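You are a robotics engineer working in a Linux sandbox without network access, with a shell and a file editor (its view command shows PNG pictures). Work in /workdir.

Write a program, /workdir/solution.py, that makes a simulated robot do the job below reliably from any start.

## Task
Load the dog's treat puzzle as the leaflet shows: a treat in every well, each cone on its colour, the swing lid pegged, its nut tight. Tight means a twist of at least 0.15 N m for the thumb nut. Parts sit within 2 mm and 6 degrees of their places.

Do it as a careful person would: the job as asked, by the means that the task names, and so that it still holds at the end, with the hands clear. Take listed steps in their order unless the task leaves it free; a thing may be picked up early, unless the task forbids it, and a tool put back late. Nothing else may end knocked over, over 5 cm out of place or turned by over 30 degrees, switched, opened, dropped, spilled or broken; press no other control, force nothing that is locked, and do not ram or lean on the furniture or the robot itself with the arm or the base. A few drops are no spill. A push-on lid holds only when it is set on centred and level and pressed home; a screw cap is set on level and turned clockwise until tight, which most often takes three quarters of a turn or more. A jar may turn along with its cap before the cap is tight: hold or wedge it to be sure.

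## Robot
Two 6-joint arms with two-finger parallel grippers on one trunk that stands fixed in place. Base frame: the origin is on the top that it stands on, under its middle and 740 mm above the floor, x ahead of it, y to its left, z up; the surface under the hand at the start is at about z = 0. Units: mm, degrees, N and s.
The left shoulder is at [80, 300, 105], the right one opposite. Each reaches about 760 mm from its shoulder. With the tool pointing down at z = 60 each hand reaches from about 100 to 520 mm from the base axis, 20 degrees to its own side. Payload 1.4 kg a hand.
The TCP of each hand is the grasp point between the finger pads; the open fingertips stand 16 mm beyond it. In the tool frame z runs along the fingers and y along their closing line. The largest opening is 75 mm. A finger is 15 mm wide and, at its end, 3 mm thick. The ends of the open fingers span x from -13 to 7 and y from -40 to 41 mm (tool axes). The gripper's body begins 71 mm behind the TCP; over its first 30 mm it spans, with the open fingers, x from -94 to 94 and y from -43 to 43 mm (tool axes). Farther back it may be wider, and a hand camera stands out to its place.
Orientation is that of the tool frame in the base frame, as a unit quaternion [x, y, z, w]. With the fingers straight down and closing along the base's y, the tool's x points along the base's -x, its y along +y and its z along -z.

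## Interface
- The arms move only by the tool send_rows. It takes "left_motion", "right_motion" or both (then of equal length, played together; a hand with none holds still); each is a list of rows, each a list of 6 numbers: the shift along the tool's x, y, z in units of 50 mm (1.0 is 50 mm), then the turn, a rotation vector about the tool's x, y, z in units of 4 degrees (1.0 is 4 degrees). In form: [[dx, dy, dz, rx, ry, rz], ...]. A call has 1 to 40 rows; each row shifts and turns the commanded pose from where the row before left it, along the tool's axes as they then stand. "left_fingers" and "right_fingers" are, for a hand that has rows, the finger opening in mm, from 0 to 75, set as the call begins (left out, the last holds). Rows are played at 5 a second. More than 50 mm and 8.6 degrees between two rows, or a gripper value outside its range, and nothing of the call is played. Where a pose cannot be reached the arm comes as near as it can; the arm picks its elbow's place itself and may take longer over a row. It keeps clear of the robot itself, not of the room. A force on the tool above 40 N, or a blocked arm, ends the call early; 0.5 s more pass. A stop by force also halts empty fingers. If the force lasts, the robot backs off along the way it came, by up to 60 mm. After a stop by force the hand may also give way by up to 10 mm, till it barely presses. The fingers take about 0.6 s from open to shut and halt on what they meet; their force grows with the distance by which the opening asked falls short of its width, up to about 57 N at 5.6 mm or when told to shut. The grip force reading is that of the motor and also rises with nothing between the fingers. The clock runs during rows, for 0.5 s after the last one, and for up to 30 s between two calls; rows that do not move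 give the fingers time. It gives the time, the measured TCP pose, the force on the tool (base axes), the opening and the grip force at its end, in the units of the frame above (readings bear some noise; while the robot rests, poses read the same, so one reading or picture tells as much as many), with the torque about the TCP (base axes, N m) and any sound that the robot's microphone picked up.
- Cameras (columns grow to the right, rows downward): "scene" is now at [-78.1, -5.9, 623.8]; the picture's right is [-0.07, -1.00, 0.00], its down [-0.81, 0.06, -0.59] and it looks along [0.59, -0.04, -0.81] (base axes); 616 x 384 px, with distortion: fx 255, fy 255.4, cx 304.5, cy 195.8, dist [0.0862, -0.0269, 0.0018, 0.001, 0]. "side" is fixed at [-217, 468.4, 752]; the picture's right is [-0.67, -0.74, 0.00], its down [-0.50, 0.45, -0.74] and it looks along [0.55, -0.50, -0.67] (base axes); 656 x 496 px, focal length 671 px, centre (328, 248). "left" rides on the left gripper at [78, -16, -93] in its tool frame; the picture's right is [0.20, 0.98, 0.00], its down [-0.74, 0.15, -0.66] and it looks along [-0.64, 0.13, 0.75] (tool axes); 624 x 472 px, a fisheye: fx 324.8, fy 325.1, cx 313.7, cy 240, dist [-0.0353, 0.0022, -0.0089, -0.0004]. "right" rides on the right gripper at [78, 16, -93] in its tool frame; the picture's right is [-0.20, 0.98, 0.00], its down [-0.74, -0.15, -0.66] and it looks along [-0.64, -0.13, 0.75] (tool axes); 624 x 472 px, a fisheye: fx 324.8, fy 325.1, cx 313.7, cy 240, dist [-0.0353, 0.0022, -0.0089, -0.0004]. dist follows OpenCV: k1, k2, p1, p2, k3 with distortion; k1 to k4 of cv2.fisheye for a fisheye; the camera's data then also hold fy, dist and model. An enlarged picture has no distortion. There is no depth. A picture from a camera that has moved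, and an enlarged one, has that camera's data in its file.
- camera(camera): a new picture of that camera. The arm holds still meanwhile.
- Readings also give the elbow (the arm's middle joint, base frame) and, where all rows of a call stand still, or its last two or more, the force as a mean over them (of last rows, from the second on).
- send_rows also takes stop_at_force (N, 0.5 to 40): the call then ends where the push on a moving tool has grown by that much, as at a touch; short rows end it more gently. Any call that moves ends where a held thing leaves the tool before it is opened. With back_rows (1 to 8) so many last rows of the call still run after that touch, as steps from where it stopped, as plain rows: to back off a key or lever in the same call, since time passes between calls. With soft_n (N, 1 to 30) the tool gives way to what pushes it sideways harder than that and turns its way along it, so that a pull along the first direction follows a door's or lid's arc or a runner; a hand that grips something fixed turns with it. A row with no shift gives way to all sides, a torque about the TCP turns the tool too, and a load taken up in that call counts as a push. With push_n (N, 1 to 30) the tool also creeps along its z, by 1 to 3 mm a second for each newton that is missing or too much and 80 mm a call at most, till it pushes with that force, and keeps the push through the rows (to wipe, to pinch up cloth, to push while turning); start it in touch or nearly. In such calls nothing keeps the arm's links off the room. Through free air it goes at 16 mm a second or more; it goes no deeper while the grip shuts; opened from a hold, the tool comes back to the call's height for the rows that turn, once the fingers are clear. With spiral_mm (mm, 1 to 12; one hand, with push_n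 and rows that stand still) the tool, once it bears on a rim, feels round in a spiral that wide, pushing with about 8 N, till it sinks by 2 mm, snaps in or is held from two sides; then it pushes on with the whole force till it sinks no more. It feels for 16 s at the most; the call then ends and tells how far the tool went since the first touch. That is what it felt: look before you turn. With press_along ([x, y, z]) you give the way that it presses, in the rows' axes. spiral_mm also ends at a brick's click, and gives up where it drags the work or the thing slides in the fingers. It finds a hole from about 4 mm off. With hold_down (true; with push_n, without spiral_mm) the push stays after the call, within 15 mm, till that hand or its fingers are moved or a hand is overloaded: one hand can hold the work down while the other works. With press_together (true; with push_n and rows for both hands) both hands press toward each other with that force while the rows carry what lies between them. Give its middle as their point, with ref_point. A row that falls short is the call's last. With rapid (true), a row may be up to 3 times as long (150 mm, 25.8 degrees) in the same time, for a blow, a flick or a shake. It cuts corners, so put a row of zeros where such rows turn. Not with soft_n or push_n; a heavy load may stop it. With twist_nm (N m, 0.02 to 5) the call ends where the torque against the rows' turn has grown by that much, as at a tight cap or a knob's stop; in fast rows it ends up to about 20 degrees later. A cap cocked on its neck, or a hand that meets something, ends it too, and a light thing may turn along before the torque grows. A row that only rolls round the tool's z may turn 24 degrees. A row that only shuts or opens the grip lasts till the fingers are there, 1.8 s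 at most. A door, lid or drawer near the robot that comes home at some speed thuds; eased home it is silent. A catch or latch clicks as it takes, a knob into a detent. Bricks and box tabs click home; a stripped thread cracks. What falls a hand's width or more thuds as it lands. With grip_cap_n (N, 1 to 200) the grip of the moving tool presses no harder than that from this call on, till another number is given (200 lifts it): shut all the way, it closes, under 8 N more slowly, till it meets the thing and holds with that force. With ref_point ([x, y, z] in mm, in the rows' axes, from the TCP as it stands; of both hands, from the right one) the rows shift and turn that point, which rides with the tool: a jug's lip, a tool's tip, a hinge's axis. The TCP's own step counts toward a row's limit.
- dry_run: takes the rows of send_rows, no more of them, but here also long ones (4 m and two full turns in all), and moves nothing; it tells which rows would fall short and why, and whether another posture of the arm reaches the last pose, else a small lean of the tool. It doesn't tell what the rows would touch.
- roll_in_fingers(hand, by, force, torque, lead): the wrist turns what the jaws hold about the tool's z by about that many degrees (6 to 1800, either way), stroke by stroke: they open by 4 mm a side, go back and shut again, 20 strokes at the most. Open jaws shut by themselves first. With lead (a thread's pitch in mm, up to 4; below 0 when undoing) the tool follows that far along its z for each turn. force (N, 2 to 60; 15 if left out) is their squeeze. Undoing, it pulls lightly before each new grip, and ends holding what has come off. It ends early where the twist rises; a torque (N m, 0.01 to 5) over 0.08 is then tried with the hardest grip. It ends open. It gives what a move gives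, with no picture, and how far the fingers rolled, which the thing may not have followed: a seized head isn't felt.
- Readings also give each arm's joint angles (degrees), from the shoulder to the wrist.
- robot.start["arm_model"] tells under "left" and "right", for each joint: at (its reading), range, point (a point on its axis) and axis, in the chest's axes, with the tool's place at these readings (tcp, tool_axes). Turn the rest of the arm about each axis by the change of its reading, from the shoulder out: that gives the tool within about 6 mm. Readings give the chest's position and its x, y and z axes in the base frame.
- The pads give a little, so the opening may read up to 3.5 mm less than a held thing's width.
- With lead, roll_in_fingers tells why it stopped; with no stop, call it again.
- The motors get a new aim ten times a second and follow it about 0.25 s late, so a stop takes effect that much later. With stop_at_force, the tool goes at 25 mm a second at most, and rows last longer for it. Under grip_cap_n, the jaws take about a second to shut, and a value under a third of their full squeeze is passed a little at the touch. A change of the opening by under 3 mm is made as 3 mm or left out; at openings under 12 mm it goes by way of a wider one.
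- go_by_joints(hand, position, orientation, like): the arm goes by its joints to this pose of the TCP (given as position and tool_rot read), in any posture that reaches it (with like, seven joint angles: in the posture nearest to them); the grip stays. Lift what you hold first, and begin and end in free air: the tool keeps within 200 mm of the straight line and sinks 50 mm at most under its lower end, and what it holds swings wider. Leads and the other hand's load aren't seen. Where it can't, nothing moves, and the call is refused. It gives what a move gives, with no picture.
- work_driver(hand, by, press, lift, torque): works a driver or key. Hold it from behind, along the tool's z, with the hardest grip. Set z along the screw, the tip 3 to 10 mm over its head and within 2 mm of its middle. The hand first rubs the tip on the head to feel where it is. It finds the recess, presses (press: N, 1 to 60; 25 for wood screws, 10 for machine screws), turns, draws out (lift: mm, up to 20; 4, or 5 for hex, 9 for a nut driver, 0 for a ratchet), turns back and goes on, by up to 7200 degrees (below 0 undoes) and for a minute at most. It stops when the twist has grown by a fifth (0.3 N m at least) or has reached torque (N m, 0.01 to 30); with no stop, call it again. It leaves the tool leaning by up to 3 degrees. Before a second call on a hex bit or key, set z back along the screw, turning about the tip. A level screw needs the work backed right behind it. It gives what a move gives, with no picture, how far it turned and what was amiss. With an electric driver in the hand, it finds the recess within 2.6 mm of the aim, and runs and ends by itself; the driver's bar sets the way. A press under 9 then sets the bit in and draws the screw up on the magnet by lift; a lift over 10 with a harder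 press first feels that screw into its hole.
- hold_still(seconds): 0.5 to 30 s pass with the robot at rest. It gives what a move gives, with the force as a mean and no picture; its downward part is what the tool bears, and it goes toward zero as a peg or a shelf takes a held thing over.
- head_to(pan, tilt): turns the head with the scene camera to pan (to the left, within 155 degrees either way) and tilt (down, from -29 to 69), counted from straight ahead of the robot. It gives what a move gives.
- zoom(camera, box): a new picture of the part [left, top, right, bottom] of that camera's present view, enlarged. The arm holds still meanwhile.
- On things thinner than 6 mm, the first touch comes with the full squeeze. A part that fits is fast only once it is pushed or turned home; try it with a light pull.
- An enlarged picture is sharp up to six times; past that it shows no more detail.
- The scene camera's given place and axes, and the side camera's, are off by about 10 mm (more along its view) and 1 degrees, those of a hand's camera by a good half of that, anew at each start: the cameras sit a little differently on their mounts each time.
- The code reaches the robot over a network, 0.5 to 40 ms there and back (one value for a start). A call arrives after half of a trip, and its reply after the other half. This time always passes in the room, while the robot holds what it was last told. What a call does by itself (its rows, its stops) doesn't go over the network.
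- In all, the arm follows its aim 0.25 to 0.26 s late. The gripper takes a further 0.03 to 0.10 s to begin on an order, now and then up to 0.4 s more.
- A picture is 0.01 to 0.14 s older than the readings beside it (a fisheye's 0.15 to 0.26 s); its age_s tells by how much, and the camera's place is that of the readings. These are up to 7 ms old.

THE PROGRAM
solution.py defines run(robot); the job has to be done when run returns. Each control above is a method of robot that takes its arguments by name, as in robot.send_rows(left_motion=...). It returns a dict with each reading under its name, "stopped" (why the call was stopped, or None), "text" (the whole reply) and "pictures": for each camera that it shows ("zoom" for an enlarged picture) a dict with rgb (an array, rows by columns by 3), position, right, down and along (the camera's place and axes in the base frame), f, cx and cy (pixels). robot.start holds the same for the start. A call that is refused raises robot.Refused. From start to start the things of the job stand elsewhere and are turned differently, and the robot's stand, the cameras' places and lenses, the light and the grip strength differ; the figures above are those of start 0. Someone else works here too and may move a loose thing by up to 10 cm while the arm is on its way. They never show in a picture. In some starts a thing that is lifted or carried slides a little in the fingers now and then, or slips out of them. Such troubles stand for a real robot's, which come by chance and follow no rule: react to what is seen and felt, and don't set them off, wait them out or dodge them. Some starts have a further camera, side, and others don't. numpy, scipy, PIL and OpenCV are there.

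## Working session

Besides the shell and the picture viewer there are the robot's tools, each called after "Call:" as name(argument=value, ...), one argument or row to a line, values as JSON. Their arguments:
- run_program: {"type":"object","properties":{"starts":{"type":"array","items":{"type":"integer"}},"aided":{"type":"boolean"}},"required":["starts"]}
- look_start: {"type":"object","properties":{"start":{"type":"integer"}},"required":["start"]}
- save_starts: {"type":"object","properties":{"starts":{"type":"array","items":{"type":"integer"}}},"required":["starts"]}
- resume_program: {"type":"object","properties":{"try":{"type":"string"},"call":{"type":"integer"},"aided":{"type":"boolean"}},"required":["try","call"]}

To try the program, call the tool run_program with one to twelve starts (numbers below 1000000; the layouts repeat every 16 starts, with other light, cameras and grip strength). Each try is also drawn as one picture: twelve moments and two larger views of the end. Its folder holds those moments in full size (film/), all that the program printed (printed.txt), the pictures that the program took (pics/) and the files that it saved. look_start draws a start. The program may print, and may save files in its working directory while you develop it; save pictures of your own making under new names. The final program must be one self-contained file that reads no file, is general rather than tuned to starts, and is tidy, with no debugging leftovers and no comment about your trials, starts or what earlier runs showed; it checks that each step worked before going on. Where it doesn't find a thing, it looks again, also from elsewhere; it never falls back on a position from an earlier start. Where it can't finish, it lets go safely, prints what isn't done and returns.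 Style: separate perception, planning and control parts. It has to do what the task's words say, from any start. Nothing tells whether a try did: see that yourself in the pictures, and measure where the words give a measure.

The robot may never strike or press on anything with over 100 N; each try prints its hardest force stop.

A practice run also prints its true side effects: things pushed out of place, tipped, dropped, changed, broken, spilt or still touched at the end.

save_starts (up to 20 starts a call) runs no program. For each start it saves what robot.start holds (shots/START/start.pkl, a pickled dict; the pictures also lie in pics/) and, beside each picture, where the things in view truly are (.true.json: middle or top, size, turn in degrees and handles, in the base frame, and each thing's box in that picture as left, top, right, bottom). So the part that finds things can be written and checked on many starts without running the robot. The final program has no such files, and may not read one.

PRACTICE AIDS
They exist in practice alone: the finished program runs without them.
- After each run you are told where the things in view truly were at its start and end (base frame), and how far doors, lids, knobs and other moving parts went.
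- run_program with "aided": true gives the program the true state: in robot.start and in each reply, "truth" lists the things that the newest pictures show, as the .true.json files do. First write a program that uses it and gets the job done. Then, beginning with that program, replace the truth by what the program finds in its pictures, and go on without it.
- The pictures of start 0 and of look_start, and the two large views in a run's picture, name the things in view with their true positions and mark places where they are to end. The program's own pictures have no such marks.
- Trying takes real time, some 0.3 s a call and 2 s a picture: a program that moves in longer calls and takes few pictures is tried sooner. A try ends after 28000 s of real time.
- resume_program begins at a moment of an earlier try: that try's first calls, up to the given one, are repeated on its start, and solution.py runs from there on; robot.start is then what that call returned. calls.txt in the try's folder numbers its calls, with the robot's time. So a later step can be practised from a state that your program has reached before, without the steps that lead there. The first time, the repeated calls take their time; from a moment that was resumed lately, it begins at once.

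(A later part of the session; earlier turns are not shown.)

```bash
cd /workdir && cut -c1-200 runs/027_start5/trace.txt | grep -vE "locate_board|settle"
```

```text
[560 963s] dither [  3.9 -10.4  12.8  -1.1   8.3 -19.3] [-1.6 -3.4  0.6 -0.7 -0.6  2.3]
[567 986s] j23 [  3.5 -11.1  13.7  -2.6   9.4 -18. ] [-1.2 -3.6  0.6 -0.6 -0.7  2.1]
[574 1009s] j6 [  4.3 -10.4  13.   -2.3   7.1 -18.9] [-1.8 -2.7  0.4 -0.5 -0.5  2.3]
[581 1032s] none [  3.8  -8.1  11.1  -1.7   8.3 -17.8] [-1.  -2.7  0.1 -0.7 -0.6  2.1]
[581 1032s] plan_tightening ==== right 230 deg tilt 0
[593 1050s] lower left 2.1 [-0.1 -0.9]
[596 1059s] grip width 38.5 hold [-0.4 -0.6 19.6] tilt 0 q [  51.    8.  108.   66.   91. -105.]
[597 1059s] start [([282.0, -51.0, 33.0], -174.0), ([286.0, -87.0, 63.0], 103.0)]
[599 1062s] send_rows | right joints allow a turn about the tool's z of: [230.0, -10.0] stopped in row 4 (right hand): the torque grew by the amount asked; the commanded pose is now the measured one
[599 1062s] twist True 0.38 at 0/6 [ 1.  -0.1  0.7 -0.   0.6  1.7] F [-0.9, -1.0, 0.7] M [0.35, -0.15, 0.03]
[600 1062s] after 0.38 [([282.0, -51.0, 33.0], -174.0), ([286.0, -87.0, 63.0], 102.0)]
[602 1067s] send_rows | right joints allow a turn about the tool's z of: [220.0, -20.0] stopped in row 10 (right hand): the torque grew by the amount asked; the commanded pose is now the measured one
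[602 1067s] twist True 0.50 at 2/6 [ 0.1  0.1  0.4  0.2  0.8 -0.9] F [0.1, -0.7, -0.5] M [0.03, -0.1, 0.02]
[603 1067s] after 0.50 [([282.0, -51.0, 33.0], -174.0), ([286.0, -87.0, 63.0], 95.0)]
[605 1074s] send_rows | right joints allow a turn about the tool's z of: [210.0, -30.0] stopped in row 15 (right hand): the torque grew by the amount asked; the commanded pose is now the measured one
[605 1074s] twist True 0.60 at 5/8 [ 0.3 -0.5  0.8  0.6  0.8 -0.6] F [1.8, 0.2, -0.2] M [-0.1, 0.3, -0.01]
[606 1074s] after 0.60 [([282.0, -51.0, 33.0], -174.0), ([286.0, -87.0, 63.0], 87.0)]
[608 1077s] send_rows | right joints allow a turn about the tool's z of: [210.0, -30.0] stopped in row 5 (right hand): the torque grew by the amount asked; the commanded pose is now the measured one
[608 1077s] twist True 0.70 at 5/11 [-0.1 -0.7  0.7  0.7  0.8  0.7] F [0.8, -1.4, -0.2] M [0.28, -0.24, 0.03]
[609 1077s] after 0.70 [([282.0, -51.0, 33.0], -174.0), ([286.0, -87.0, 63.0], 86.0)]
[611 1083s] send_rows | right joints allow a turn about the tool's z of: [200.0, -40.0] stopped in row 10 (right hand): the torque grew by the amount asked; the commanded pose is now the measured one
[611 1083s] twist True 0.85 at 6/11 [-1.1 -1.1  0.8  0.4  0.6 -0.3] F [2.8, 1.3, 0.0] M [-0.01, 0.33, -0.02]
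[612 1083s] after 0.85 [([282.0, -51.0, 33.0], -173.0), ([287.0, -86.0, 63.0], 82.0)]
[615 1092s] twist False 1.00 at 11/12 [-1.  -6.1  1.1 -1.1  0.7  1.9] F [-1.9, 0.0, 0.6] M [-0.07, -0.28, 0.43]
[616 1092s] after 1.00 [([283.0, -51.0, 33.0], -173.0), ([287.0, -87.0, 63.0], 75.0)]
[618 1099s] send_rows | right joints allow a turn about the tool's z of: [160.0, -80.0] stopped in row 14 (right hand): the held thing left the tool; the commanded pose is now the measured one
[618 1099s] SETBACK the right arm was stopped: stopped in row 14 (right hand): the held thing left the tool; the commanded pose is now the measured one
[618 1099s] Traceback (most recent call last):
  File "solution.py", line 1876, in run
    try: _resumed(robot, _restore(robot, _zl.decompress(_b64.b64decode(_RESUME)))) if _RESUME else _run(robot)
         ~~~~~~~~^^^^^^^^^^^^^^^^^^^^^^^^^^^^^^^^^^^^^^^^^^^^^^^^^^^^^^^^^^^^^^^^^
  File "solution.py", line 1895, in _resumed
    arm.twist(nut @ stroke[:n + 7], t, 1.5); _tr(job, 'after %.2f' % t)
    ~~~~~~~~~^^^^^^^^^^^^^^^^^^^^^^^^^^^^^^
  File "solution.py", line 1814, in g
    out = f(*a, **k)
  File "solution.py", line 1322, in twist
    if self.follow(self.model.joints(pressing), swing=swing, twist_nm=torque):
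       ~~~~~~~~~~~^^^^^^^^^^^^^^^^^^^^^^^^^^^^^^^^^^^^^^^^^^^^^^^^^^^^^^^^^^^
  File "solution.py", line 1213, in follow
    return self.play(np.array([np.interp(np.r_[at, at[-1]], run, column) for column in way.T]).T, **options)
           ~~~~~~~~~^^^^^^^^^^^^^^^^^^^^^^^^^^^^^^^^^^^^^^^^^^^^^^^^^^^^^^^^^^^^^^^^^^^^^^^^^^^^^^^^^^^^^^^^
  File "solution.py", line 1203, in play
    raise Setback(f"the {self.side} arm was stopped: {reply['stopped'] or 'out of reach'}")
<run_path>.Setback: the right arm was stopped: stopped in row 14 (right hand): the held thing left the tool; the commanded pose is now the measured one
```

View /workdir/tmp/m.png

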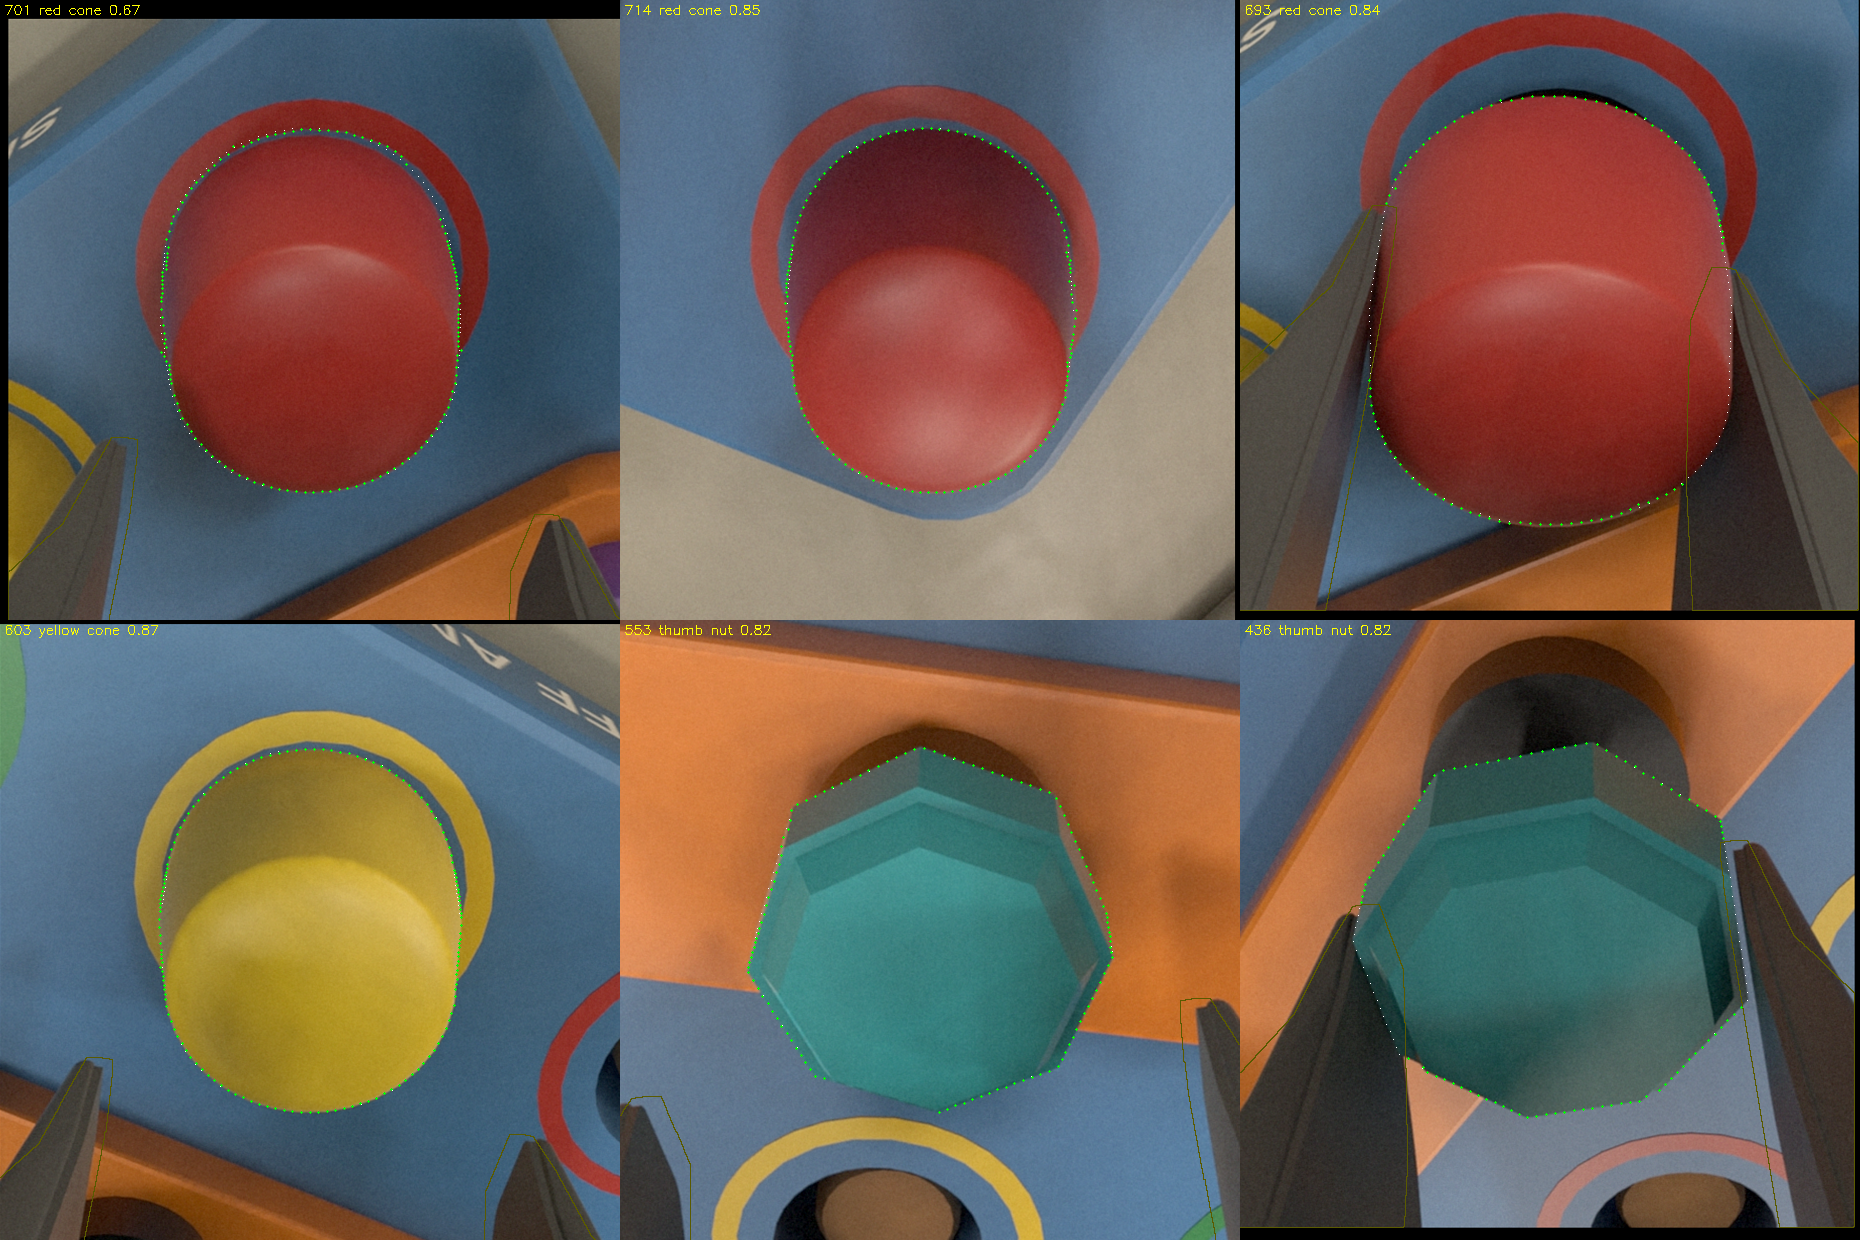

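```bash
cd /workdir && ls && wc -l prog/*.py && cat build.sh && cat prog/a_geometry.py prog/b_puzzle.py
```

```text
build.sh
dev.py
devtail.py
ed.py
exp
montage.py
pics
prog
prog_v1
prog_v2
runs
shapes.py
shots
solution.py
src
start0
tmp
trace.txt
  117 prog/a_geometry.py
  149 prog/b_puzzle.py
  434 prog/c_perception.py
  427 prog/d_planning.py
  266 prog/e_control.py
  156 prog/f_lookout.py
  239 prog/g_job.py
 1788 total
#!/bin/sh
# build.sh [final] | build.sh [experiment.py or -] [checkpoint]
cd /workdir; cat prog/[a-z]_*.py > solution.py
if [ "$1" != final ]; then
  cat devtail.py >> solution.py
  [ -f "$1" ] && cat "$1" >> solution.py
  [ -n "$2" ] && python3 -c "import sys,zlib,base64; print('_RESUME =', base64.b64encode(zlib.compress(open('$2','rb').read())))" >> solution.py
fi
(cd tmp; PYTHONPATH=..:$PYTHONPATH python3 -B -c "import solution") && wc -l solution.py
"""Loads the dog's treat puzzle: treats, swing lid, pegs, spacer, thumb nut and cones, in the leaflet's order."""
from contextlib import suppress
from dataclasses import dataclass, field, replace
from functools import partial

import cv2
import numpy as np
from scipy.ndimage import gaussian_filter1d
from scipy.spatial.transform import Rotation

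# ======================================================================================================================
# Geometry. Poses are 4 x 4 matrices; lengths are in mm and angles in degrees.
# ======================================================================================================================

UP = np.array([0.0, 0.0, 1.0])


def turn(vector):
    """The pose, or stack of poses, that turns about the origin by a rotation vector."""
    vector = np.asarray(vector, float)
    out = np.tile(np.eye(4), vector.shape[:-1] + (1, 1))
    out[..., :3, :3] = Rotation.from_rotvec(vector.reshape(-1, 3), degrees=True).as_matrix().reshape(out[..., :3, :3].shape)
    return out


def about(axis, angle):
    return turn(np.multiply.outer(angle, np.eye(3)["xyz".index(axis)]))


def shift(*vector):
    vector = np.asarray(vector[0] if len(vector) == 1 else vector, float)
    out = np.tile(np.eye(4), vector.shape[:-1] + (1, 1))
    out[..., :3, 3] = vector
    return out


def pose_of(axes, position):
    out = shift(position)
    out[:3, :3] = Rotation.from_matrix(np.asarray(axes, float).T).as_matrix()
    return out


def nudge(six):
    return shift(six[:3]) @ turn(six[3:6])


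def moved(pose, six):
    """The pose shifted, and turned about its own origin, along the axes that it is given in."""
    out = turn(six[3:6]) @ pose
    out[:3, 3] = pose[:3, 3] + six[:3]
    return out


def rotation_of(pose):
    return Rotation.from_matrix(pose[..., :3, :3]).as_rotvec(degrees=True)


def gap(target, pose):
    """The six numbers with which moved() takes the pose to the target."""
    return np.r_[target[:3, 3] - pose[:3, 3], rotation_of(target[:3, :3] @ pose[:3, :3].T)]


def between(first, last, count):
    return np.array([moved(first, gap(last, first) * k / count) for k in range(1, count + 1)])


def inv(pose):
    return np.linalg.inv(pose)


def apply(pose, points):
    return np.asarray(points, float) @ np.swapaxes(pose[..., :3, :3], -1, -2) + (
        pose[:3, 3] if pose.ndim == 2 else pose[..., None, :3, 3])


def yaw_of(pose):
    return np.degrees(np.arctan2(pose[1, 0], pose[0, 0]))


def lean_of(pose):
    return np.degrees(np.arccos(np.clip(pose[2, 2], -1, 1)))


def norm(vectors):
    return np.linalg.norm(vectors, axis=-1)


def unit(vectors):
    return vectors / (norm(vectors)[..., None] + 1e-12)


def distance_to(points, start, end):
    """From a line segment."""
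    along = np.clip((points - start) @ (end - start) / norm(end - start) ** 2, 0, 1)
    return norm(points - start - along[..., None] * (end - start))


def wrap(angle, period=360):
    return (angle + period / 2) % period - period / 2


def ramp(x, zero, one):
    return np.clip((x - zero) / (one - zero), 0, 1)


def solve(residuals, spread, scale=None, start=0.0, rounds=5):
    """Least squares, each unknown expected within its spread of zero; residuals far beyond scale are ignored."""
    prior = np.diag(1 / np.asarray(spread, float) ** 2)
    x = np.zeros(len(prior)) + start
    for _ in range(rounds):
        r = residuals(x)
        jacobian = np.stack([(residuals(x + step) - r) / 1e-3 for step in 1e-3 * np.eye(len(x))], 1)
        weight = np.ones(len(r)) if scale is None else 1 / (scale * (1 + (r / scale) ** 2)) ** 2
        x -= np.linalg.solve(jacobian.T @ (jacobian * weight[:, None]) + prior, jacobian.T @ (weight * r) + prior @ x)
    return x, residuals(x)


# ======================================================================================================================
# The puzzle. A part's origin is the middle of its foot; the board's is the middle of its top.
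# ======================================================================================================================

BOARD_SIZE, BOARD_TOP = (244.0, 156.0), 32.0
RINGS = {"red": (-75.0, -40.0), "yellow": (0.0, -40.0), "green": (75.0, -40.0)}
WELLS = (*RINGS.values(), (-48.0, 36.0), (48.0, 36.0))
WELL_RADIUS, WELL_DEPTH = 17.3, 22.5
STUD, STUD_HEIGHT = (0.0, 36.0), 33.0
THREAD_START, THREAD_PITCH = 30.0, 1.5
PEG_HOLES = ((-90.0, 36.0), (90.0, 36.0))
PEG_SHANK, CONE_SPIGOT = 24.0, 7.5
TRAY_SIZE, TRAY_FLOOR, TRAY_RIM = (260.0, 240.0), 4.0, 12.0
LEAFLET_WIDTH = 400.0


def lathed(profile, sides=48, phase=0.0):
    angles = (np.arange(sides) + phase) * 2 * np.pi / sides
    return np.vstack([np.c_[r * np.cos(angles), r * np.sin(angles), np.full(sides, z)] for r, z in profile])


def slab(length, width, corner, profile):
    """A rounded rectangle; the profile gives the inset at each height."""
    points = lathed([(corner - inset, z) for inset, z in profile], phase=0.5)
    points += np.sign(points) * [length / 2 - corner, width / 2 - corner, 0]
    return np.vstack([points, *(points[::3] * [share, 1, 1] for share in (0.2, 0.6))])


@dataclass(frozen=True, eq=False)
class Kind:
    name: str
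    colour: str
    solids: tuple           # corners of its convex pieces, the body first
    circles: tuple = ()     # (x, y, z, radius, what lies inside) on its flat top; below 0: what lies outside
    height: float = 0.0
    width: float = 0.0      # between the fingers
    waist: float = 0.0      # height of the middle of the band that the fingers hold
    grip: float = 0.0       # height of the fingertips when they come from above
    squeeze: float = 25.0   # N
    period: float = 0.0     # turn after which it offers the fingers the same faces; 0 if it is round
    rests: tuple = (0,)     # leans at which it can come to rest

    @property
    def points(self):
        return np.vstack(self.solids)

    @property
    def body(self):
        """The kind without the shank or spigot that is out of sight when it stands in a hole."""
        return self if self.period else replace(self, solids=self.solids[:1])

    def resting(self, lean):
        """Its pose at a lean, with its middle over the origin of the floor."""
        pose = about("y", lean) @ shift(0, 0, -self.height / 2)
        return shift(0, 0, -apply(pose, self.points)[:, 2].min()) @ pose


BOARD = Kind("board", "blue", (slab(*BOARD_SIZE, 24.5, [(2, -30), (0.2, -28.2), (0.2, -1.8), (2, 0)]),), (
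    *((x, y, 0, radius, colour) for colour, (x, y) in RINGS.items() for radius in (27.46, -23.25)),
    *((x, y, 0, WELL_RADIUS, "hole") for x, y in WELLS),
    *((x, y, 0, 6.4, "hole") for x, y in PEG_HOLES)))
TREAT = Kind("treat", "brown", (lathed([(11.2, 0), (12.47, 2), (12.47, 13), (11.2, 15)]),),
             height=15, width=25, waist=7.5, grip=4.5, squeeze=5, rests=(0, 90))
LID = Kind("swing lid", "orange", (slab(220, 45, 11.5, [(0.5, 0), (0, 0.5), (0, 10.5), (0.5, 11)]),),
           ((-90, 0, 11, 7.0, "hole"), (0, 0, 11, 5.6, "hole"), (90, 0, 11, 7.0, "hole")),
           height=11, width=45, waist=5.5, grip=2.5, squeeze=35, period=180)
PEG = Kind("peg", "purple", (lathed([(11, PEG_SHANK), (11, 37.7), (8, 42)]), lathed([(4.5, 0), (5.9, 2), (5.9, PEG_SHANK)])),
           height=42, width=22, waist=31, grip=26, rests=(0, 90))
SPACER = Kind("spacer", "black", (lathed([(16, 0), (16, 10)]),), height=10, width=32, waist=5, grip=2.5, rests=(0, 90))
NUT = Kind("thumb nut", "teal",
           (lathed([(20, 6), (20, 16)], 8, 0.5), lathed([(18.4, 16), (16, 21)], 8, 0.5), lathed([(12, 0), (12, 6)])),
           height=21, width=39.5, waist=11, grip=4, squeeze=45, period=45, rests=(0, 90, 180))
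CONES = {colour: Kind(colour + " cone", colour,
                      (lathed([(22, CONE_SPIGOT), (21.6, 23), (19.5, 37.7), (12, 39.2), (4, 40)]),
                       lathed([(15, 0), (16.5, 1.5), (16.5, CONE_SPIGOT)])),
                      height=40, width=43, waist=19, grip=12, rests=(0, 90, 180)) for colour in RINGS}
PARTS = (TREAT, LID, PEG, SPACER, NUT, *CONES.values())


def levelled(board):
    return shift(*board[:2, 3], BOARD_TOP) @ about("z", yaw_of(board))


def aligned(kind, pose, like):
    """The same pose of a part, turned within its symmetry to be nearest to another."""
    turned = inv(pose) @ like
    angle = np.degrees(np.arctan2(turned[1, 0] - turned[0, 1], turned[0, 0] + turned[1, 1]))
    return pose @ about("z", angle - wrap(angle, kind.period) if kind.period else angle)


@dataclass(eq=False)
class Thing:
    kind: Kind
    pose: np.ndarray
    doubt: float = 0.0      # counts against taking it

    @property
    def middle(self):
        return apply(self.pose, UP * self.kind.height / 2)

    @property
    def points(self):
        return apply(self.pose, self.kind.points)

    def kin(self, others, within):
        """Those of the others that are of its kind and near it."""
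        return [other for other in others if other.kind is self.kind and norm((other.middle - self.middle)[:2]) < within]


@dataclass(eq=False)
class Place:
    """Where a part belongs, in the frame of the board."""
    kind: Kind
    xy: tuple
    seat: float         # height of the part's foot when it is home
    entry: float        # and where it may first touch on its way there
    leeway: float       # by which it may be off the middle as it goes in
    thread: float = 0.0     # by which it has then to be screwed down
    filled: bool = False

    @property
    def done(self):
        return self.filled and not self.thread

    @property
    def release(self):
        """The height at which the fingers let go. They don't fit into a well, so a treat falls the last bit."""
        return 0.0 if self.kind is TREAT else self.seat

    def pose(self, board, z=None):
        return board @ shift(*self.xy, self.seat if z is None else z)

    def holds(self, pose, board):
        """Whether a part seen at this pose is home. A treat has room to lie anywhere in its well."""
        miss = gap(pose, self.pose(board))
        return norm(miss[:2]) < (6 if self.kind is TREAT else 2) and (self.kind is not LID or abs(miss[5]) < 5)


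def leaflet_steps():
    """The places to be filled, step by step as the leaflet shows them."""
    lid, spacer = LID.height, LID.height + SPACER.height
    return [[Place(TREAT, xy, -WELL_DEPTH, -TREAT.grip, 0.7) for xy in WELLS],
            [Place(LID, STUD, 0, STUD_HEIGHT, 0.6)],
            [Place(PEG, xy, lid - PEG_SHANK, lid, 0.9) for xy in PEG_HOLES],
            [Place(SPACER, STUD, lid, STUD_HEIGHT, 0.6)],
            [Place(NUT, STUD, THREAD_START, STUD_HEIGHT, 0.6, thread=THREAD_START - spacer)],
            [Place(CONES[colour], xy, -CONE_SPIGOT, 0, 0.9) for colour, xy in RINGS.items()]]
```

```bash
cd /workdir && cat prog/e_control.py
```

```text
# ======================================================================================================================
# Control
# ======================================================================================================================

DITHER = np.outer((-1) ** np.arange(12) * np.linspace(1, 0, 12, endpoint=False), [0.7, 0.6, -0.8, 1.0, 1.5, 1.5])
FRICTION_LAG = np.array([0.2, 0.3, 0.15, 0.3, 0.35, 0.3])
MOST_TRIM = 1.5         # by which a joint's command may differ from its aim
HELD_UP = 3.5           # by which the tool trails its aim when it has met something
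BEARING_DOWN = 10.0     # by which the aim lies under the tool to make the soft arm press
PARK_BEARING = 75.0


class Setback(Exception):
    """A step did not go as expected; the table has to be looked at again."""


def box_around(pixels, size, spare):
    low, high = pixels.min(0) - spare, pixels.max(0) + spare
    middle, half = np.clip((low + high) / 2, 0, size), np.maximum((high - low) / 2, 55)
    return [int(edge) for edge in np.r_[np.maximum(middle - half, 0), np.minimum(middle + half, size)]]


class Arm:
    """Moves one arm to true poses. Its joints sag and stick, so every aim is checked against the readings."""

    def __init__(self, robot, side, table):
        self.robot, self.side, self.table = robot, side, table
        self.model = Kinematics(robot.start, side)
        self._note(robot.start)
        self.lens = View(robot.start["pictures"][side])
        self.mount = inv(self.reading) @ self.lens.pose
        self.command, self.trim = self.joints, np.zeros(6)
        self.held, self.hold = None, None       # the kind in the fingers, and its pose in the tool's frame
        self.parked = None

    def _note(self, reply):
        rotation = Rotation.from_quat(reply[self.side + "_tool_rot"]).as_rotvec(degrees=True)
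        self.reading = shift(reply[self.side + "_position"]) @ turn(rotation)
        self.joints = self.model.inverse(self.reading)
        self.width = reply[self.side + "_gripper_width"]

    @property
    def pose(self):
        return self.model.pose(self.joints)

    @property
    def points(self):
        load = [] if self.held is None else [apply(self.hold, self.held.points[::4])]
        return np.vstack([hand_points(self.width), *load])

    # --------------------------------------------------------------------------------------------------------- moving

    def _rows(self, path):
        poses = self.model.forward(np.vstack([self.command, path]))
        steps = inv(poses[:-1]) @ poses[1:]
        return np.c_[steps[:, :3, 3] / 50, rotation_of(steps) / 4]

    def _send(self, rows, opening=None, **options):
        if opening is not None:
            options[self.side + "_fingers"] = float(np.clip(opening, 0, 75))
        reply = self.robot.send_rows(**{self.side + "_motion": rows.tolist()}, **options)
        self.parked = None
        self._note(reply)
        return reply

    def play(self, path, **options):
        """Commands the joint angles, one to a row. True if that ended at a torque given among the options."""
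        for start in range(0, len(path), 40):
            part = path[start:start + 40]
            reply = self._send(self._rows(part), **options)
            self.command = part[-1]
            if reply["stopped"] or "out of reach" in reply["text"]:
                self.command, self.trim = self.joints, np.zeros(6)
                if "torque" in str(reply["stopped"]):
                    return True
                raise Setback(f"the {self.side} arm was stopped: {reply['stopped'] or 'out of reach'}")
        return False

    def follow(self, joints, step=28.0, swing=6.0, **options):
        """Passes through the joint angles in rows of at most step mm and swing degrees, and comes to rest."""
        way = np.vstack([self.command, joints + self.trim])
        rows = self._rows(way[1:])
        lengths = [norm(rows[:, :3]) * 50 / step, norm(rows[:, 3:]) * 4 / swing, abs(np.diff(way, axis=0)).max(1) / 7]
        run = np.r_[0, np.cumsum(np.max(lengths, 0) + 1e-6)]
        at = np.linspace(0, run[-1], int(run[-1]) + 2)[1:]
        return self.play(np.array([np.interp(np.r_[at, at[-1]], run, column) for column in way.T]).T, **options)

    def line(self, pose, step=12.0):
        """Goes straight to the pose, leading each joint by as much as its friction holds it back."""
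        first = self.model.pose(self.command - self.trim)
        joints = self.model.joints(between(first, pose, 2 + int(norm(gap(pose, first)[:3]) / 10)))
        self.follow(joints + FRICTION_LAG * np.clip((joints - self.joints) / 0.6, -1, 1), step)

    def settle(self, pose, within):
        """Comes to rest at the pose. A fading dither shakes the joints out of their friction."""
        aim, trim = self.model.joints(pose), self.trim
        if norm(gap(pose, self.pose)[:3]) > 6:
            self.line(pose)
        for gain in (0.9, 0.6, 0.5, 0.4):
            self.play(aim + self.trim + np.vstack([DITHER, np.zeros((2, 6))]))
            if self.trim is not trim and self.pose[2, 3] > pose[2, 3] + 1.5 * HELD_UP:
                self.command, self.trim = self.joints + trim, trim
                raise Setback(f"the {self.side} hand has met something")
            self.trim = np.clip(self.trim + gain * (aim - self.joints), -MOST_TRIM, MOST_TRIM)
            if norm(gap(pose, self.pose)[:3] * [1, 1, 0.5]) < within:
                break

    def lower(self, pose, stage=9.0, free_to=0.0):
        """Goes straight down to the pose in stages, and gives up where it is held up. Returns the height left.

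        It steers against drift as long as it is in free air, which ends at free_to above the pose."""
        height, steer = self.pose[2, 3] - pose[2, 3], np.zeros(3)
        for z in np.linspace(height, 0, 2 + int(abs(height) / stage))[1:]:
            self.line(shift(steer + z * UP) @ pose, step=5.0)
            miss = gap(shift(z * UP) @ pose, self.pose)[:3]
            if miss[2] < -HELD_UP:
                break
            if z >= free_to:
                steer = np.clip(steer + miss * [0.8, 0.8, 0], -1.5, 1.5)
        return self.pose[2, 3] - pose[2, 3]

    def rise(self, straight=0.0):
        """Goes up by so much without turning, and on to travelling height."""
        if straight:
            self.line(eased(self.model, shift(straight * UP) @ self.pose[None])[0], step=7.0)
        top = eased(self.model, self.pose[None], self.points)[0]
        if top[2, 3] > self.pose[2, 3] + 3:
            self.follow(self._slope(self.pose, top))

    def _slope(self, first, last):
        return self.model.joints(eased(self.model, between(first, last, 6)))

    def _route(self, pose):
        ends = eased(self.model, np.array([self.pose, pose]), self.points)
        return plan_crossing(self.model, *ends, self.points, self.table.walls())

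    def cross(self, pose, **options):
        """Goes at travelling height to the pose, or to above it."""
        self.rise()
        self.follow(self._route(pose), **options)
        if abs(self.command - self.trim - self.joints).max() > MOST_TRIM:
            self.command = self.joints + self.trim

    def hover(self, pose, within):
        """Crosses to the pose, comes down to it and settles there."""
        self.cross(pose)
        self.follow(self._slope(self.pose, pose), step=16.0)
        self.settle(eased(self.model, pose[None])[0], within)

    def choose(self, tools, cost, purpose):
        """The index of the most promising tool pose to which the robot's own body leaves a way."""
        for index in by_promise(tools, cost):
            route = self._route(tools[index])
            way = np.vstack([route[::-1 - len(route) // 30][::-1], self._slope(self.model.pose(route[-1]), tools[index])])
            if "fall short" not in self.robot.dry_run(**{self.side + "_motion": self._rows(way + self.trim).tolist()})["text"]:
                return index
        raise Setback(f"the {self.side} arm has no way to {purpose}")

    def park(self, bearing=PARK_BEARING):
        if self.parked != bearing:
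            self.cross(self.model.polar(bearing * np.sign(self.model.base[1]), 240, 195.0, tilt=10.0))
            self.parked = bearing

    # -------------------------------------------------------------------------------------------------------- fingers

    def set_fingers(self, opening, rows=3, **options):
        self.play(np.tile(self.command, (rows, 1)), opening=opening, **options)

    def grip(self, kind, hold):
        self.set_fingers(0, rows=6, grip_cap_n=kind.squeeze)
        self.held, self.hold = kind, hold
        if not self.holding():
            self.let_go(JAW_PLAY)
            raise Setback(f"the fingers did not close on the {kind.name}")

    def holding(self):
        return self.held is not None and -6 < self.width - self.held.width < 4.5

    def let_go(self, play):
        kind, self.held = self.held, None
        self.set_fingers(max(self.width, kind.width) + 2 * play, grip_cap_n=200)

    def feel_in(self, radius):
        """Presses down and searches in a spiral for the way in."""
        self._send(np.zeros((3, 6)), push_n=6, spiral_mm=radius, press_along=(-UP @ self.pose[:3, :3]).tolist())
        self.command = self.joints + self.trim

    def _nearest(self, poses):
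        return norm(rotation_of(inv(self.pose) @ poses)).argmin()

    def twist(self, stroke, torque, swing):
        """Turns on through a stroke, bearing down so that the work does not turn along. True if the torque is reached."""
        pressing = shift(0, 0, -BEARING_DOWN) @ stroke[self._nearest(stroke):]
        self.line(pressing[0], step=4.0)
        if self.follow(self.model.joints(pressing), swing=swing, twist_nm=torque):
            return True
        self.line(stroke[-1], step=4.0)
        return False

    def turn_back(self, stroke):
        self.follow(self.model.joints(stroke[self._nearest(stroke)::-1]), swing=7.0)
        self.settle(stroke[0], within=1.2)

    # --------------------------------------------------------------------------------------------------------- camera

    def raw_look(self):
        return View(self.robot.camera(camera=self.side)["pictures"][self.side])

    def look(self, points=None):
        """A picture with its true pose; enlarged, if points are given that it is to show."""
        if points is None:
            view = self.raw_look()
        else:
            pixels = self.lens.pixels(apply(self.lens.pose @ inv(self.pose @ self.mount @ self.model.camera_slip), points))
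            view = View(self.robot.zoom(camera=self.side, box=box_around(pixels, self.lens.size, 25))["pictures"]["zoom"])
        creep = view.eye - (self.reading @ self.mount)[:3, 3]
        self.reading = shift(creep) @ self.reading
        self.joints = self.model.inverse(self.reading)
        view.pose = self.model.camera(self.joints, view.pose)
        return view

    def hidden(self, view, load=True):
        """The mask of what the fingers, and what they hold, cover in a picture."""
        solids = [apply(self.pose, finger(side, self.width)[k:k + 18]) for side in (-1, 1) for k in (0, 12, 24)]
        if load and self.held is not None:
            solids += [apply(self.pose @ self.hold, solid) for solid in self.held.solids]
        return view.cover(solids, grow=round(0.8 * view.scale(self.pose[:3, 3])))


class Body:
    """The two arms, of which one works at a time, and the head."""

    def __init__(self, robot, table):
        self.robot = robot
        self.arms = {side: Arm(robot, side, table) for side in ("left", "right")}
        self.models = {side: arm.model for side, arm in self.arms.items()}
        self.head_lens, self.head_error = None, np.eye(4)

    def use(self, side):
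        """That arm, with the other one out of its way."""
        for other, arm in self.arms.items():
            if other != side and arm.parked != PARK_BEARING:
                arm.park()
        return self.arms[side]

    def nearest_arm(self, point):
        return self.use(min(self.models, key=lambda side: norm(self.models[side].base - point)))

    def park(self, bearing=PARK_BEARING):
        for arm in sorted(self.arms.values(), key=lambda arm: arm.parked is not None):
            arm.park(bearing)

    def face_table(self):
        self.robot.head_to(pan=0, tilt=62)

    def look(self, points=None):
        """A picture of the head's camera; enlarged, if points are given that it is to show."""
        if points is None:
            view = self.head_lens = View(self.robot.camera(camera="scene")["pictures"]["scene"])
        else:
            box = box_around(self.head_lens.pixels(points), self.head_lens.size, 0)
            view = View(self.robot.zoom(camera="scene", box=box)["pictures"]["zoom"])
        view.pose = self.head_error @ view.pose
        return view
```

```bash
cd /workdir && cat prog/g_job.py
```

```text
# ======================================================================================================================
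# The job
# ======================================================================================================================

HOVER = 4.5         # of a part over its place while the camera centres it
OVERSHOOT = 1.5     # by which the aim lies under a part's seat
SNUG, TIGHT = 0.25, 0.38    # N m at which the nut has met the spacer, and to which it is then drawn up
SETBACKS = 8        # in a row, after which a step is given up


class Job:
    def __init__(self, robot):
        self.robot = robot
        self.steps = leaflet_steps()
        self.table = Table(sum(self.steps, []))
        self.body = Body(robot, self.table)
        self.lookout = Lookout(self.body, self.table)

    # --------------------------------------------------------------------------------------------------------- taking

    def choose_grasp(self, arm, move):
        """The tool's pose in the frame of the thing."""
        thing, options = move.thing, grasps(move.thing.kind)
        cost = rate_taking(arm.model, thing.kind, thing.pose, self.table.blocks(thing)) + move.onward[:, None]
        return options[arm.choose(thing.pose @ options, cost, f"take the {thing.kind.name}")]

    def take(self, arm, move):
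        """Takes the thing; False if it turns out to lie otherwise than the move was planned for."""
        thing, kind, lean = move.thing, move.thing.kind, lean_of(move.thing.pose)
        self.table.letdowns.append(thing)
        arm.cross(thing.pose @ self.choose_grasp(arm, move), opening=kind.width + 2 * JAW_PLAY)
        self.lookout.find_thing(arm, thing)
        if abs(lean_of(thing.pose) - lean) > 30:
            return False
        grasp = self.choose_grasp(arm, move)
        tips = apply(thing.pose @ grasp, [0, 0, FINGERTIP])
        arm.hover(shift(0, 0, thing.points[:, 2].max() - tips[2] + 10) @ thing.pose @ grasp, within=2)
        self.lookout.see_thing(arm, thing)
        if arm.lower(thing.pose @ grasp, stage=12) > HELD_UP:
            raise Setback(f"the fingers met something beside the {kind.name}")
        hold = inv(arm.pose) @ thing.pose
        hold[1, 3] = -hold[1, 2] * kind.waist
        arm.grip(kind, hold)
        self.table.remove(thing)
        arm.rise(straight=40 if self.table.level(thing.middle) == BOARD_TOP else 22)
        return True

    # -------------------------------------------------------------------------------------------------------- placing

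    def choose_heading(self, arm, place):
        turns = headings(place.kind)
        cost = rate_placing(arm.model, self.table, place, turns @ inv(arm.hold))
        tools = place.pose(self.table.board, place.release) @ turns @ inv(arm.hold)
        return turns[arm.choose(tools, cost, f"bring the {place.kind.name} to its place")]

    def bring(self, arm, place):
        """Carries the load to just over the mouth of its place.

        Returns the tool's pose with the load at the level of the board, and how far the mouth is off that."""
        for _ in range(3):
            heading, board, hold = self.choose_heading(arm, place), self.table.board, arm.hold
            arm.cross(place.pose(board, place.entry) @ heading @ inv(hold))
            self.lookout.see_load(arm)
            target, aside = self.lookout.see_place(arm, place)
            if norm(gap(self.table.board, board)) < 10 and norm(gap(arm.hold, hold)) < 6:
                break
        for attempt in range(7):
            aim = shift(aside + (place.entry + HOVER) * UP) @ target @ heading @ inv(arm.hold)
            miss = gap(aim @ arm.hold, arm.pose @ arm.hold)[:3]
            if attempt and norm(miss * [1, 1, 0.2]) < place.leeway + 0.1 * (attempt - 1):
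                break
            if attempt == 0 or norm(miss) > 8:
                arm.hover(aim, within=1.2)
            else:
                arm.settle(aim, within=0.8)
            self.lookout.see_load(arm)
            target = place.pose(self.lookout.see_board(arm)[1], 0)
        return target @ heading @ inv(arm.hold), aside

    def insert(self, arm, place, tool, aside):
        """Lowers the load into its place, feeling for the way where it is held up."""
        depth = place.entry - place.release
        if norm(aside) > 1.2:
            if arm.lower(shift(aside + (place.entry - 7) * UP) @ tool, free_to=7) > HELD_UP:
                raise Setback("the peg missed the hole in the lid")
            arm.line(shift((place.entry - 7) * UP) @ tool, step=2.0)
        home = shift(0, 0, place.release - OVERSHOOT) @ tool
        left = arm.lower(home, free_to=depth + OVERSHOOT) - OVERSHOOT
        for limit in (0.6 * HELD_UP, HELD_UP):
            if left > limit:
                arm.feel_in(3)
                home = shift(*gap(arm.pose, home)[:2], 0) @ home
                left = arm.lower(home, free_to=np.inf) - OVERSHOOT
        if left > HELD_UP:
            raise Setback(f"the {place.kind.name} does not go into its place")

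    def start_thread(self, arm, place):
        nut = place.pose(self.table.board)
        nut[:3, 3] = (arm.pose @ arm.hold)[:3, 3]
        stroke = plan_stroke(arm.model, self.table, place, inv(nut) @ arm.pose)
        if len(stroke):
            arm.twist(nut @ stroke, SNUG, swing=4.0)

    def put(self, arm, place):
        kind = place.kind
        for tries_left in (2, 1, 0):
            try:
                tool, aside = self.bring(arm, place)
                if kind is not TREAT:
                    self.insert(arm, place, tool, aside)
                break
            except Setback:
                if not tries_left or not arm.holding():
                    raise
                self.withdraw(arm)
        try:
            if place.thread:
                self.start_thread(arm, place)
        finally:
            arm.let_go(NUT_PLAY if place.thread else 3.0)
        self.withdraw(arm)
        place.filled = self.lookout.inspect(arm, place)
        if not place.filled:
            raise Setback(f"the {kind.name} does not sit in its place")

    def tighten(self, place):
        """Screws the nut down stroke by stroke till it meets the spacer, and draws it up."""
        home = replace(place, seat=place.seat - place.thread, thread=0.0)
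        side, stroke = plan_tightening(self.body.models, self.table, home)
        if len(stroke) < 5:
            raise Setback("no arm can turn the thumb nut")
        arm, above = self.body.use(side), shift(0, 0, place.thread + NUT.height + 4)
        arm.cross(above @ home.pose(self.table.board) @ stroke[0], opening=NUT.width + 2 * NUT_PLAY)
        for _ in range(2):
            arm.hover(above @ home.pose(self.lookout.see_board(arm)[1]) @ stroke[0], within=1.5)
        if arm.lower(home.pose(self.table.board) @ stroke[0], stage=12) > HELD_UP:
            raise Setback("the fingers met something beside the thumb nut")
        for _ in range(0, int(360 * (place.thread / THREAD_PITCH + 2)), STROKE_STEP * (len(stroke) - 1)):
            nut = home.pose(self.lookout.see_board(arm)[1])
            arm.turn_back(nut @ stroke)
            arm.grip(NUT, inv(arm.pose) @ nut)
            try:
                tight = arm.twist(nut @ stroke, SNUG, swing=6.0) and arm.twist(nut @ stroke, TIGHT, swing=1.5)
            finally:
                arm.let_go(NUT_PLAY)
            if tight:
                break
        self.withdraw(arm)
        if not tight or not self.lookout.inspect(arm, home):
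            raise Setback("the thumb nut is not tight")
        place.seat, place.thread = home.seat, home.thread

    @staticmethod
    def withdraw(arm):
        """Goes straight up till the hand and its load are free of whatever they may be in or around."""
        arm.rise(straight=np.clip(TRAVEL_HEIGHT - 5 - apply(arm.pose, arm.points)[:, 2].min(), 0, 45))

    def set_down(self, arm, spots):
        """Sets the load down on the first of the spots that suits the arm."""
        kind = arm.held
        with suppress(Setback):
            self.lookout.see_load(arm)
        tools, cost = rate_setting_down(arm.model, self.table, kind, arm.hold, spots)
        tool = tools[arm.choose(tools, cost, f"set the {kind.name} down")]
        arm.hover(shift(0, 0, 14) @ tool, within=2)
        arm.lower(shift(0, 0, -OVERSHOOT) @ tool)
        self.table.loose.append(Thing(kind, arm.pose @ arm.hold))
        arm.let_go(3.0)
        self.withdraw(arm)

    # ------------------------------------------------------------------------------------------------------ the whole

    def advance(self, places):
        """Makes one move toward filling one of the places."""
        move = plan_move(self.body.models, self.table, places)
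        if move is None or self.table.distrust(move.thing) > 1.5:
            self.lookout.search()
            move = plan_move(self.body.models, self.table, places)
        if move is None:
            raise Setback(f"no {places[0].kind.name} is in sight and in reach")
        arm = self.body.use(move.side)
        if not self.take(arm, move):
            return
        if move.spot is None:
            self.put(arm, move.place)
        else:
            self.set_down(arm, [move.spot])

    def free_hands(self):
        for arm in self.body.arms.values():
            if arm.parked is None:
                arm.held = arm.held if arm.holding() else None
                self.withdraw(arm)
            if arm.held is not None:
                self.set_down(arm, free_spots(self.table, arm.held))

    def recover(self, places):
        """Empties the hands and looks at everything again. What is seen at one of the places may have fallen in."""
        self.free_hands()
        self.lookout.survey()
        for place in places:
            thing = self.table.thing_at(place)
            if thing is not None:
                arm = self.body.nearest_arm(thing.middle)
                arm.cross(plan_look(arm.model, thing.middle), opening=75)
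                place.filled = self.lookout.inspect(arm, place)
                thing.pose = place.pose(self.table.board)
                if place.filled:
                    self.table.loose.remove(thing)

    def do_step(self, step):
        setbacks, troubled = 0, False
        while places := [place for place in step if not place.done]:
            try:
                if troubled:
                    self.recover(places)
                elif places[0].filled:
                    self.tighten(places[0])
                else:
                    self.advance(places)
                troubled = False
            except Setback:
                setbacks, troubled = setbacks + 1, True
                if setbacks >= SETBACKS + len(step) - len(places):
                    raise

    def work(self):
        for step in self.steps:
            self.do_step(step)
        self.body.park()

    def run(self):
        self.lookout.get_bearings(View(self.robot.start["pictures"]["scene"]))
        self.lookout.survey()
        self.work()


def run(robot):
    Job(robot).run()
```

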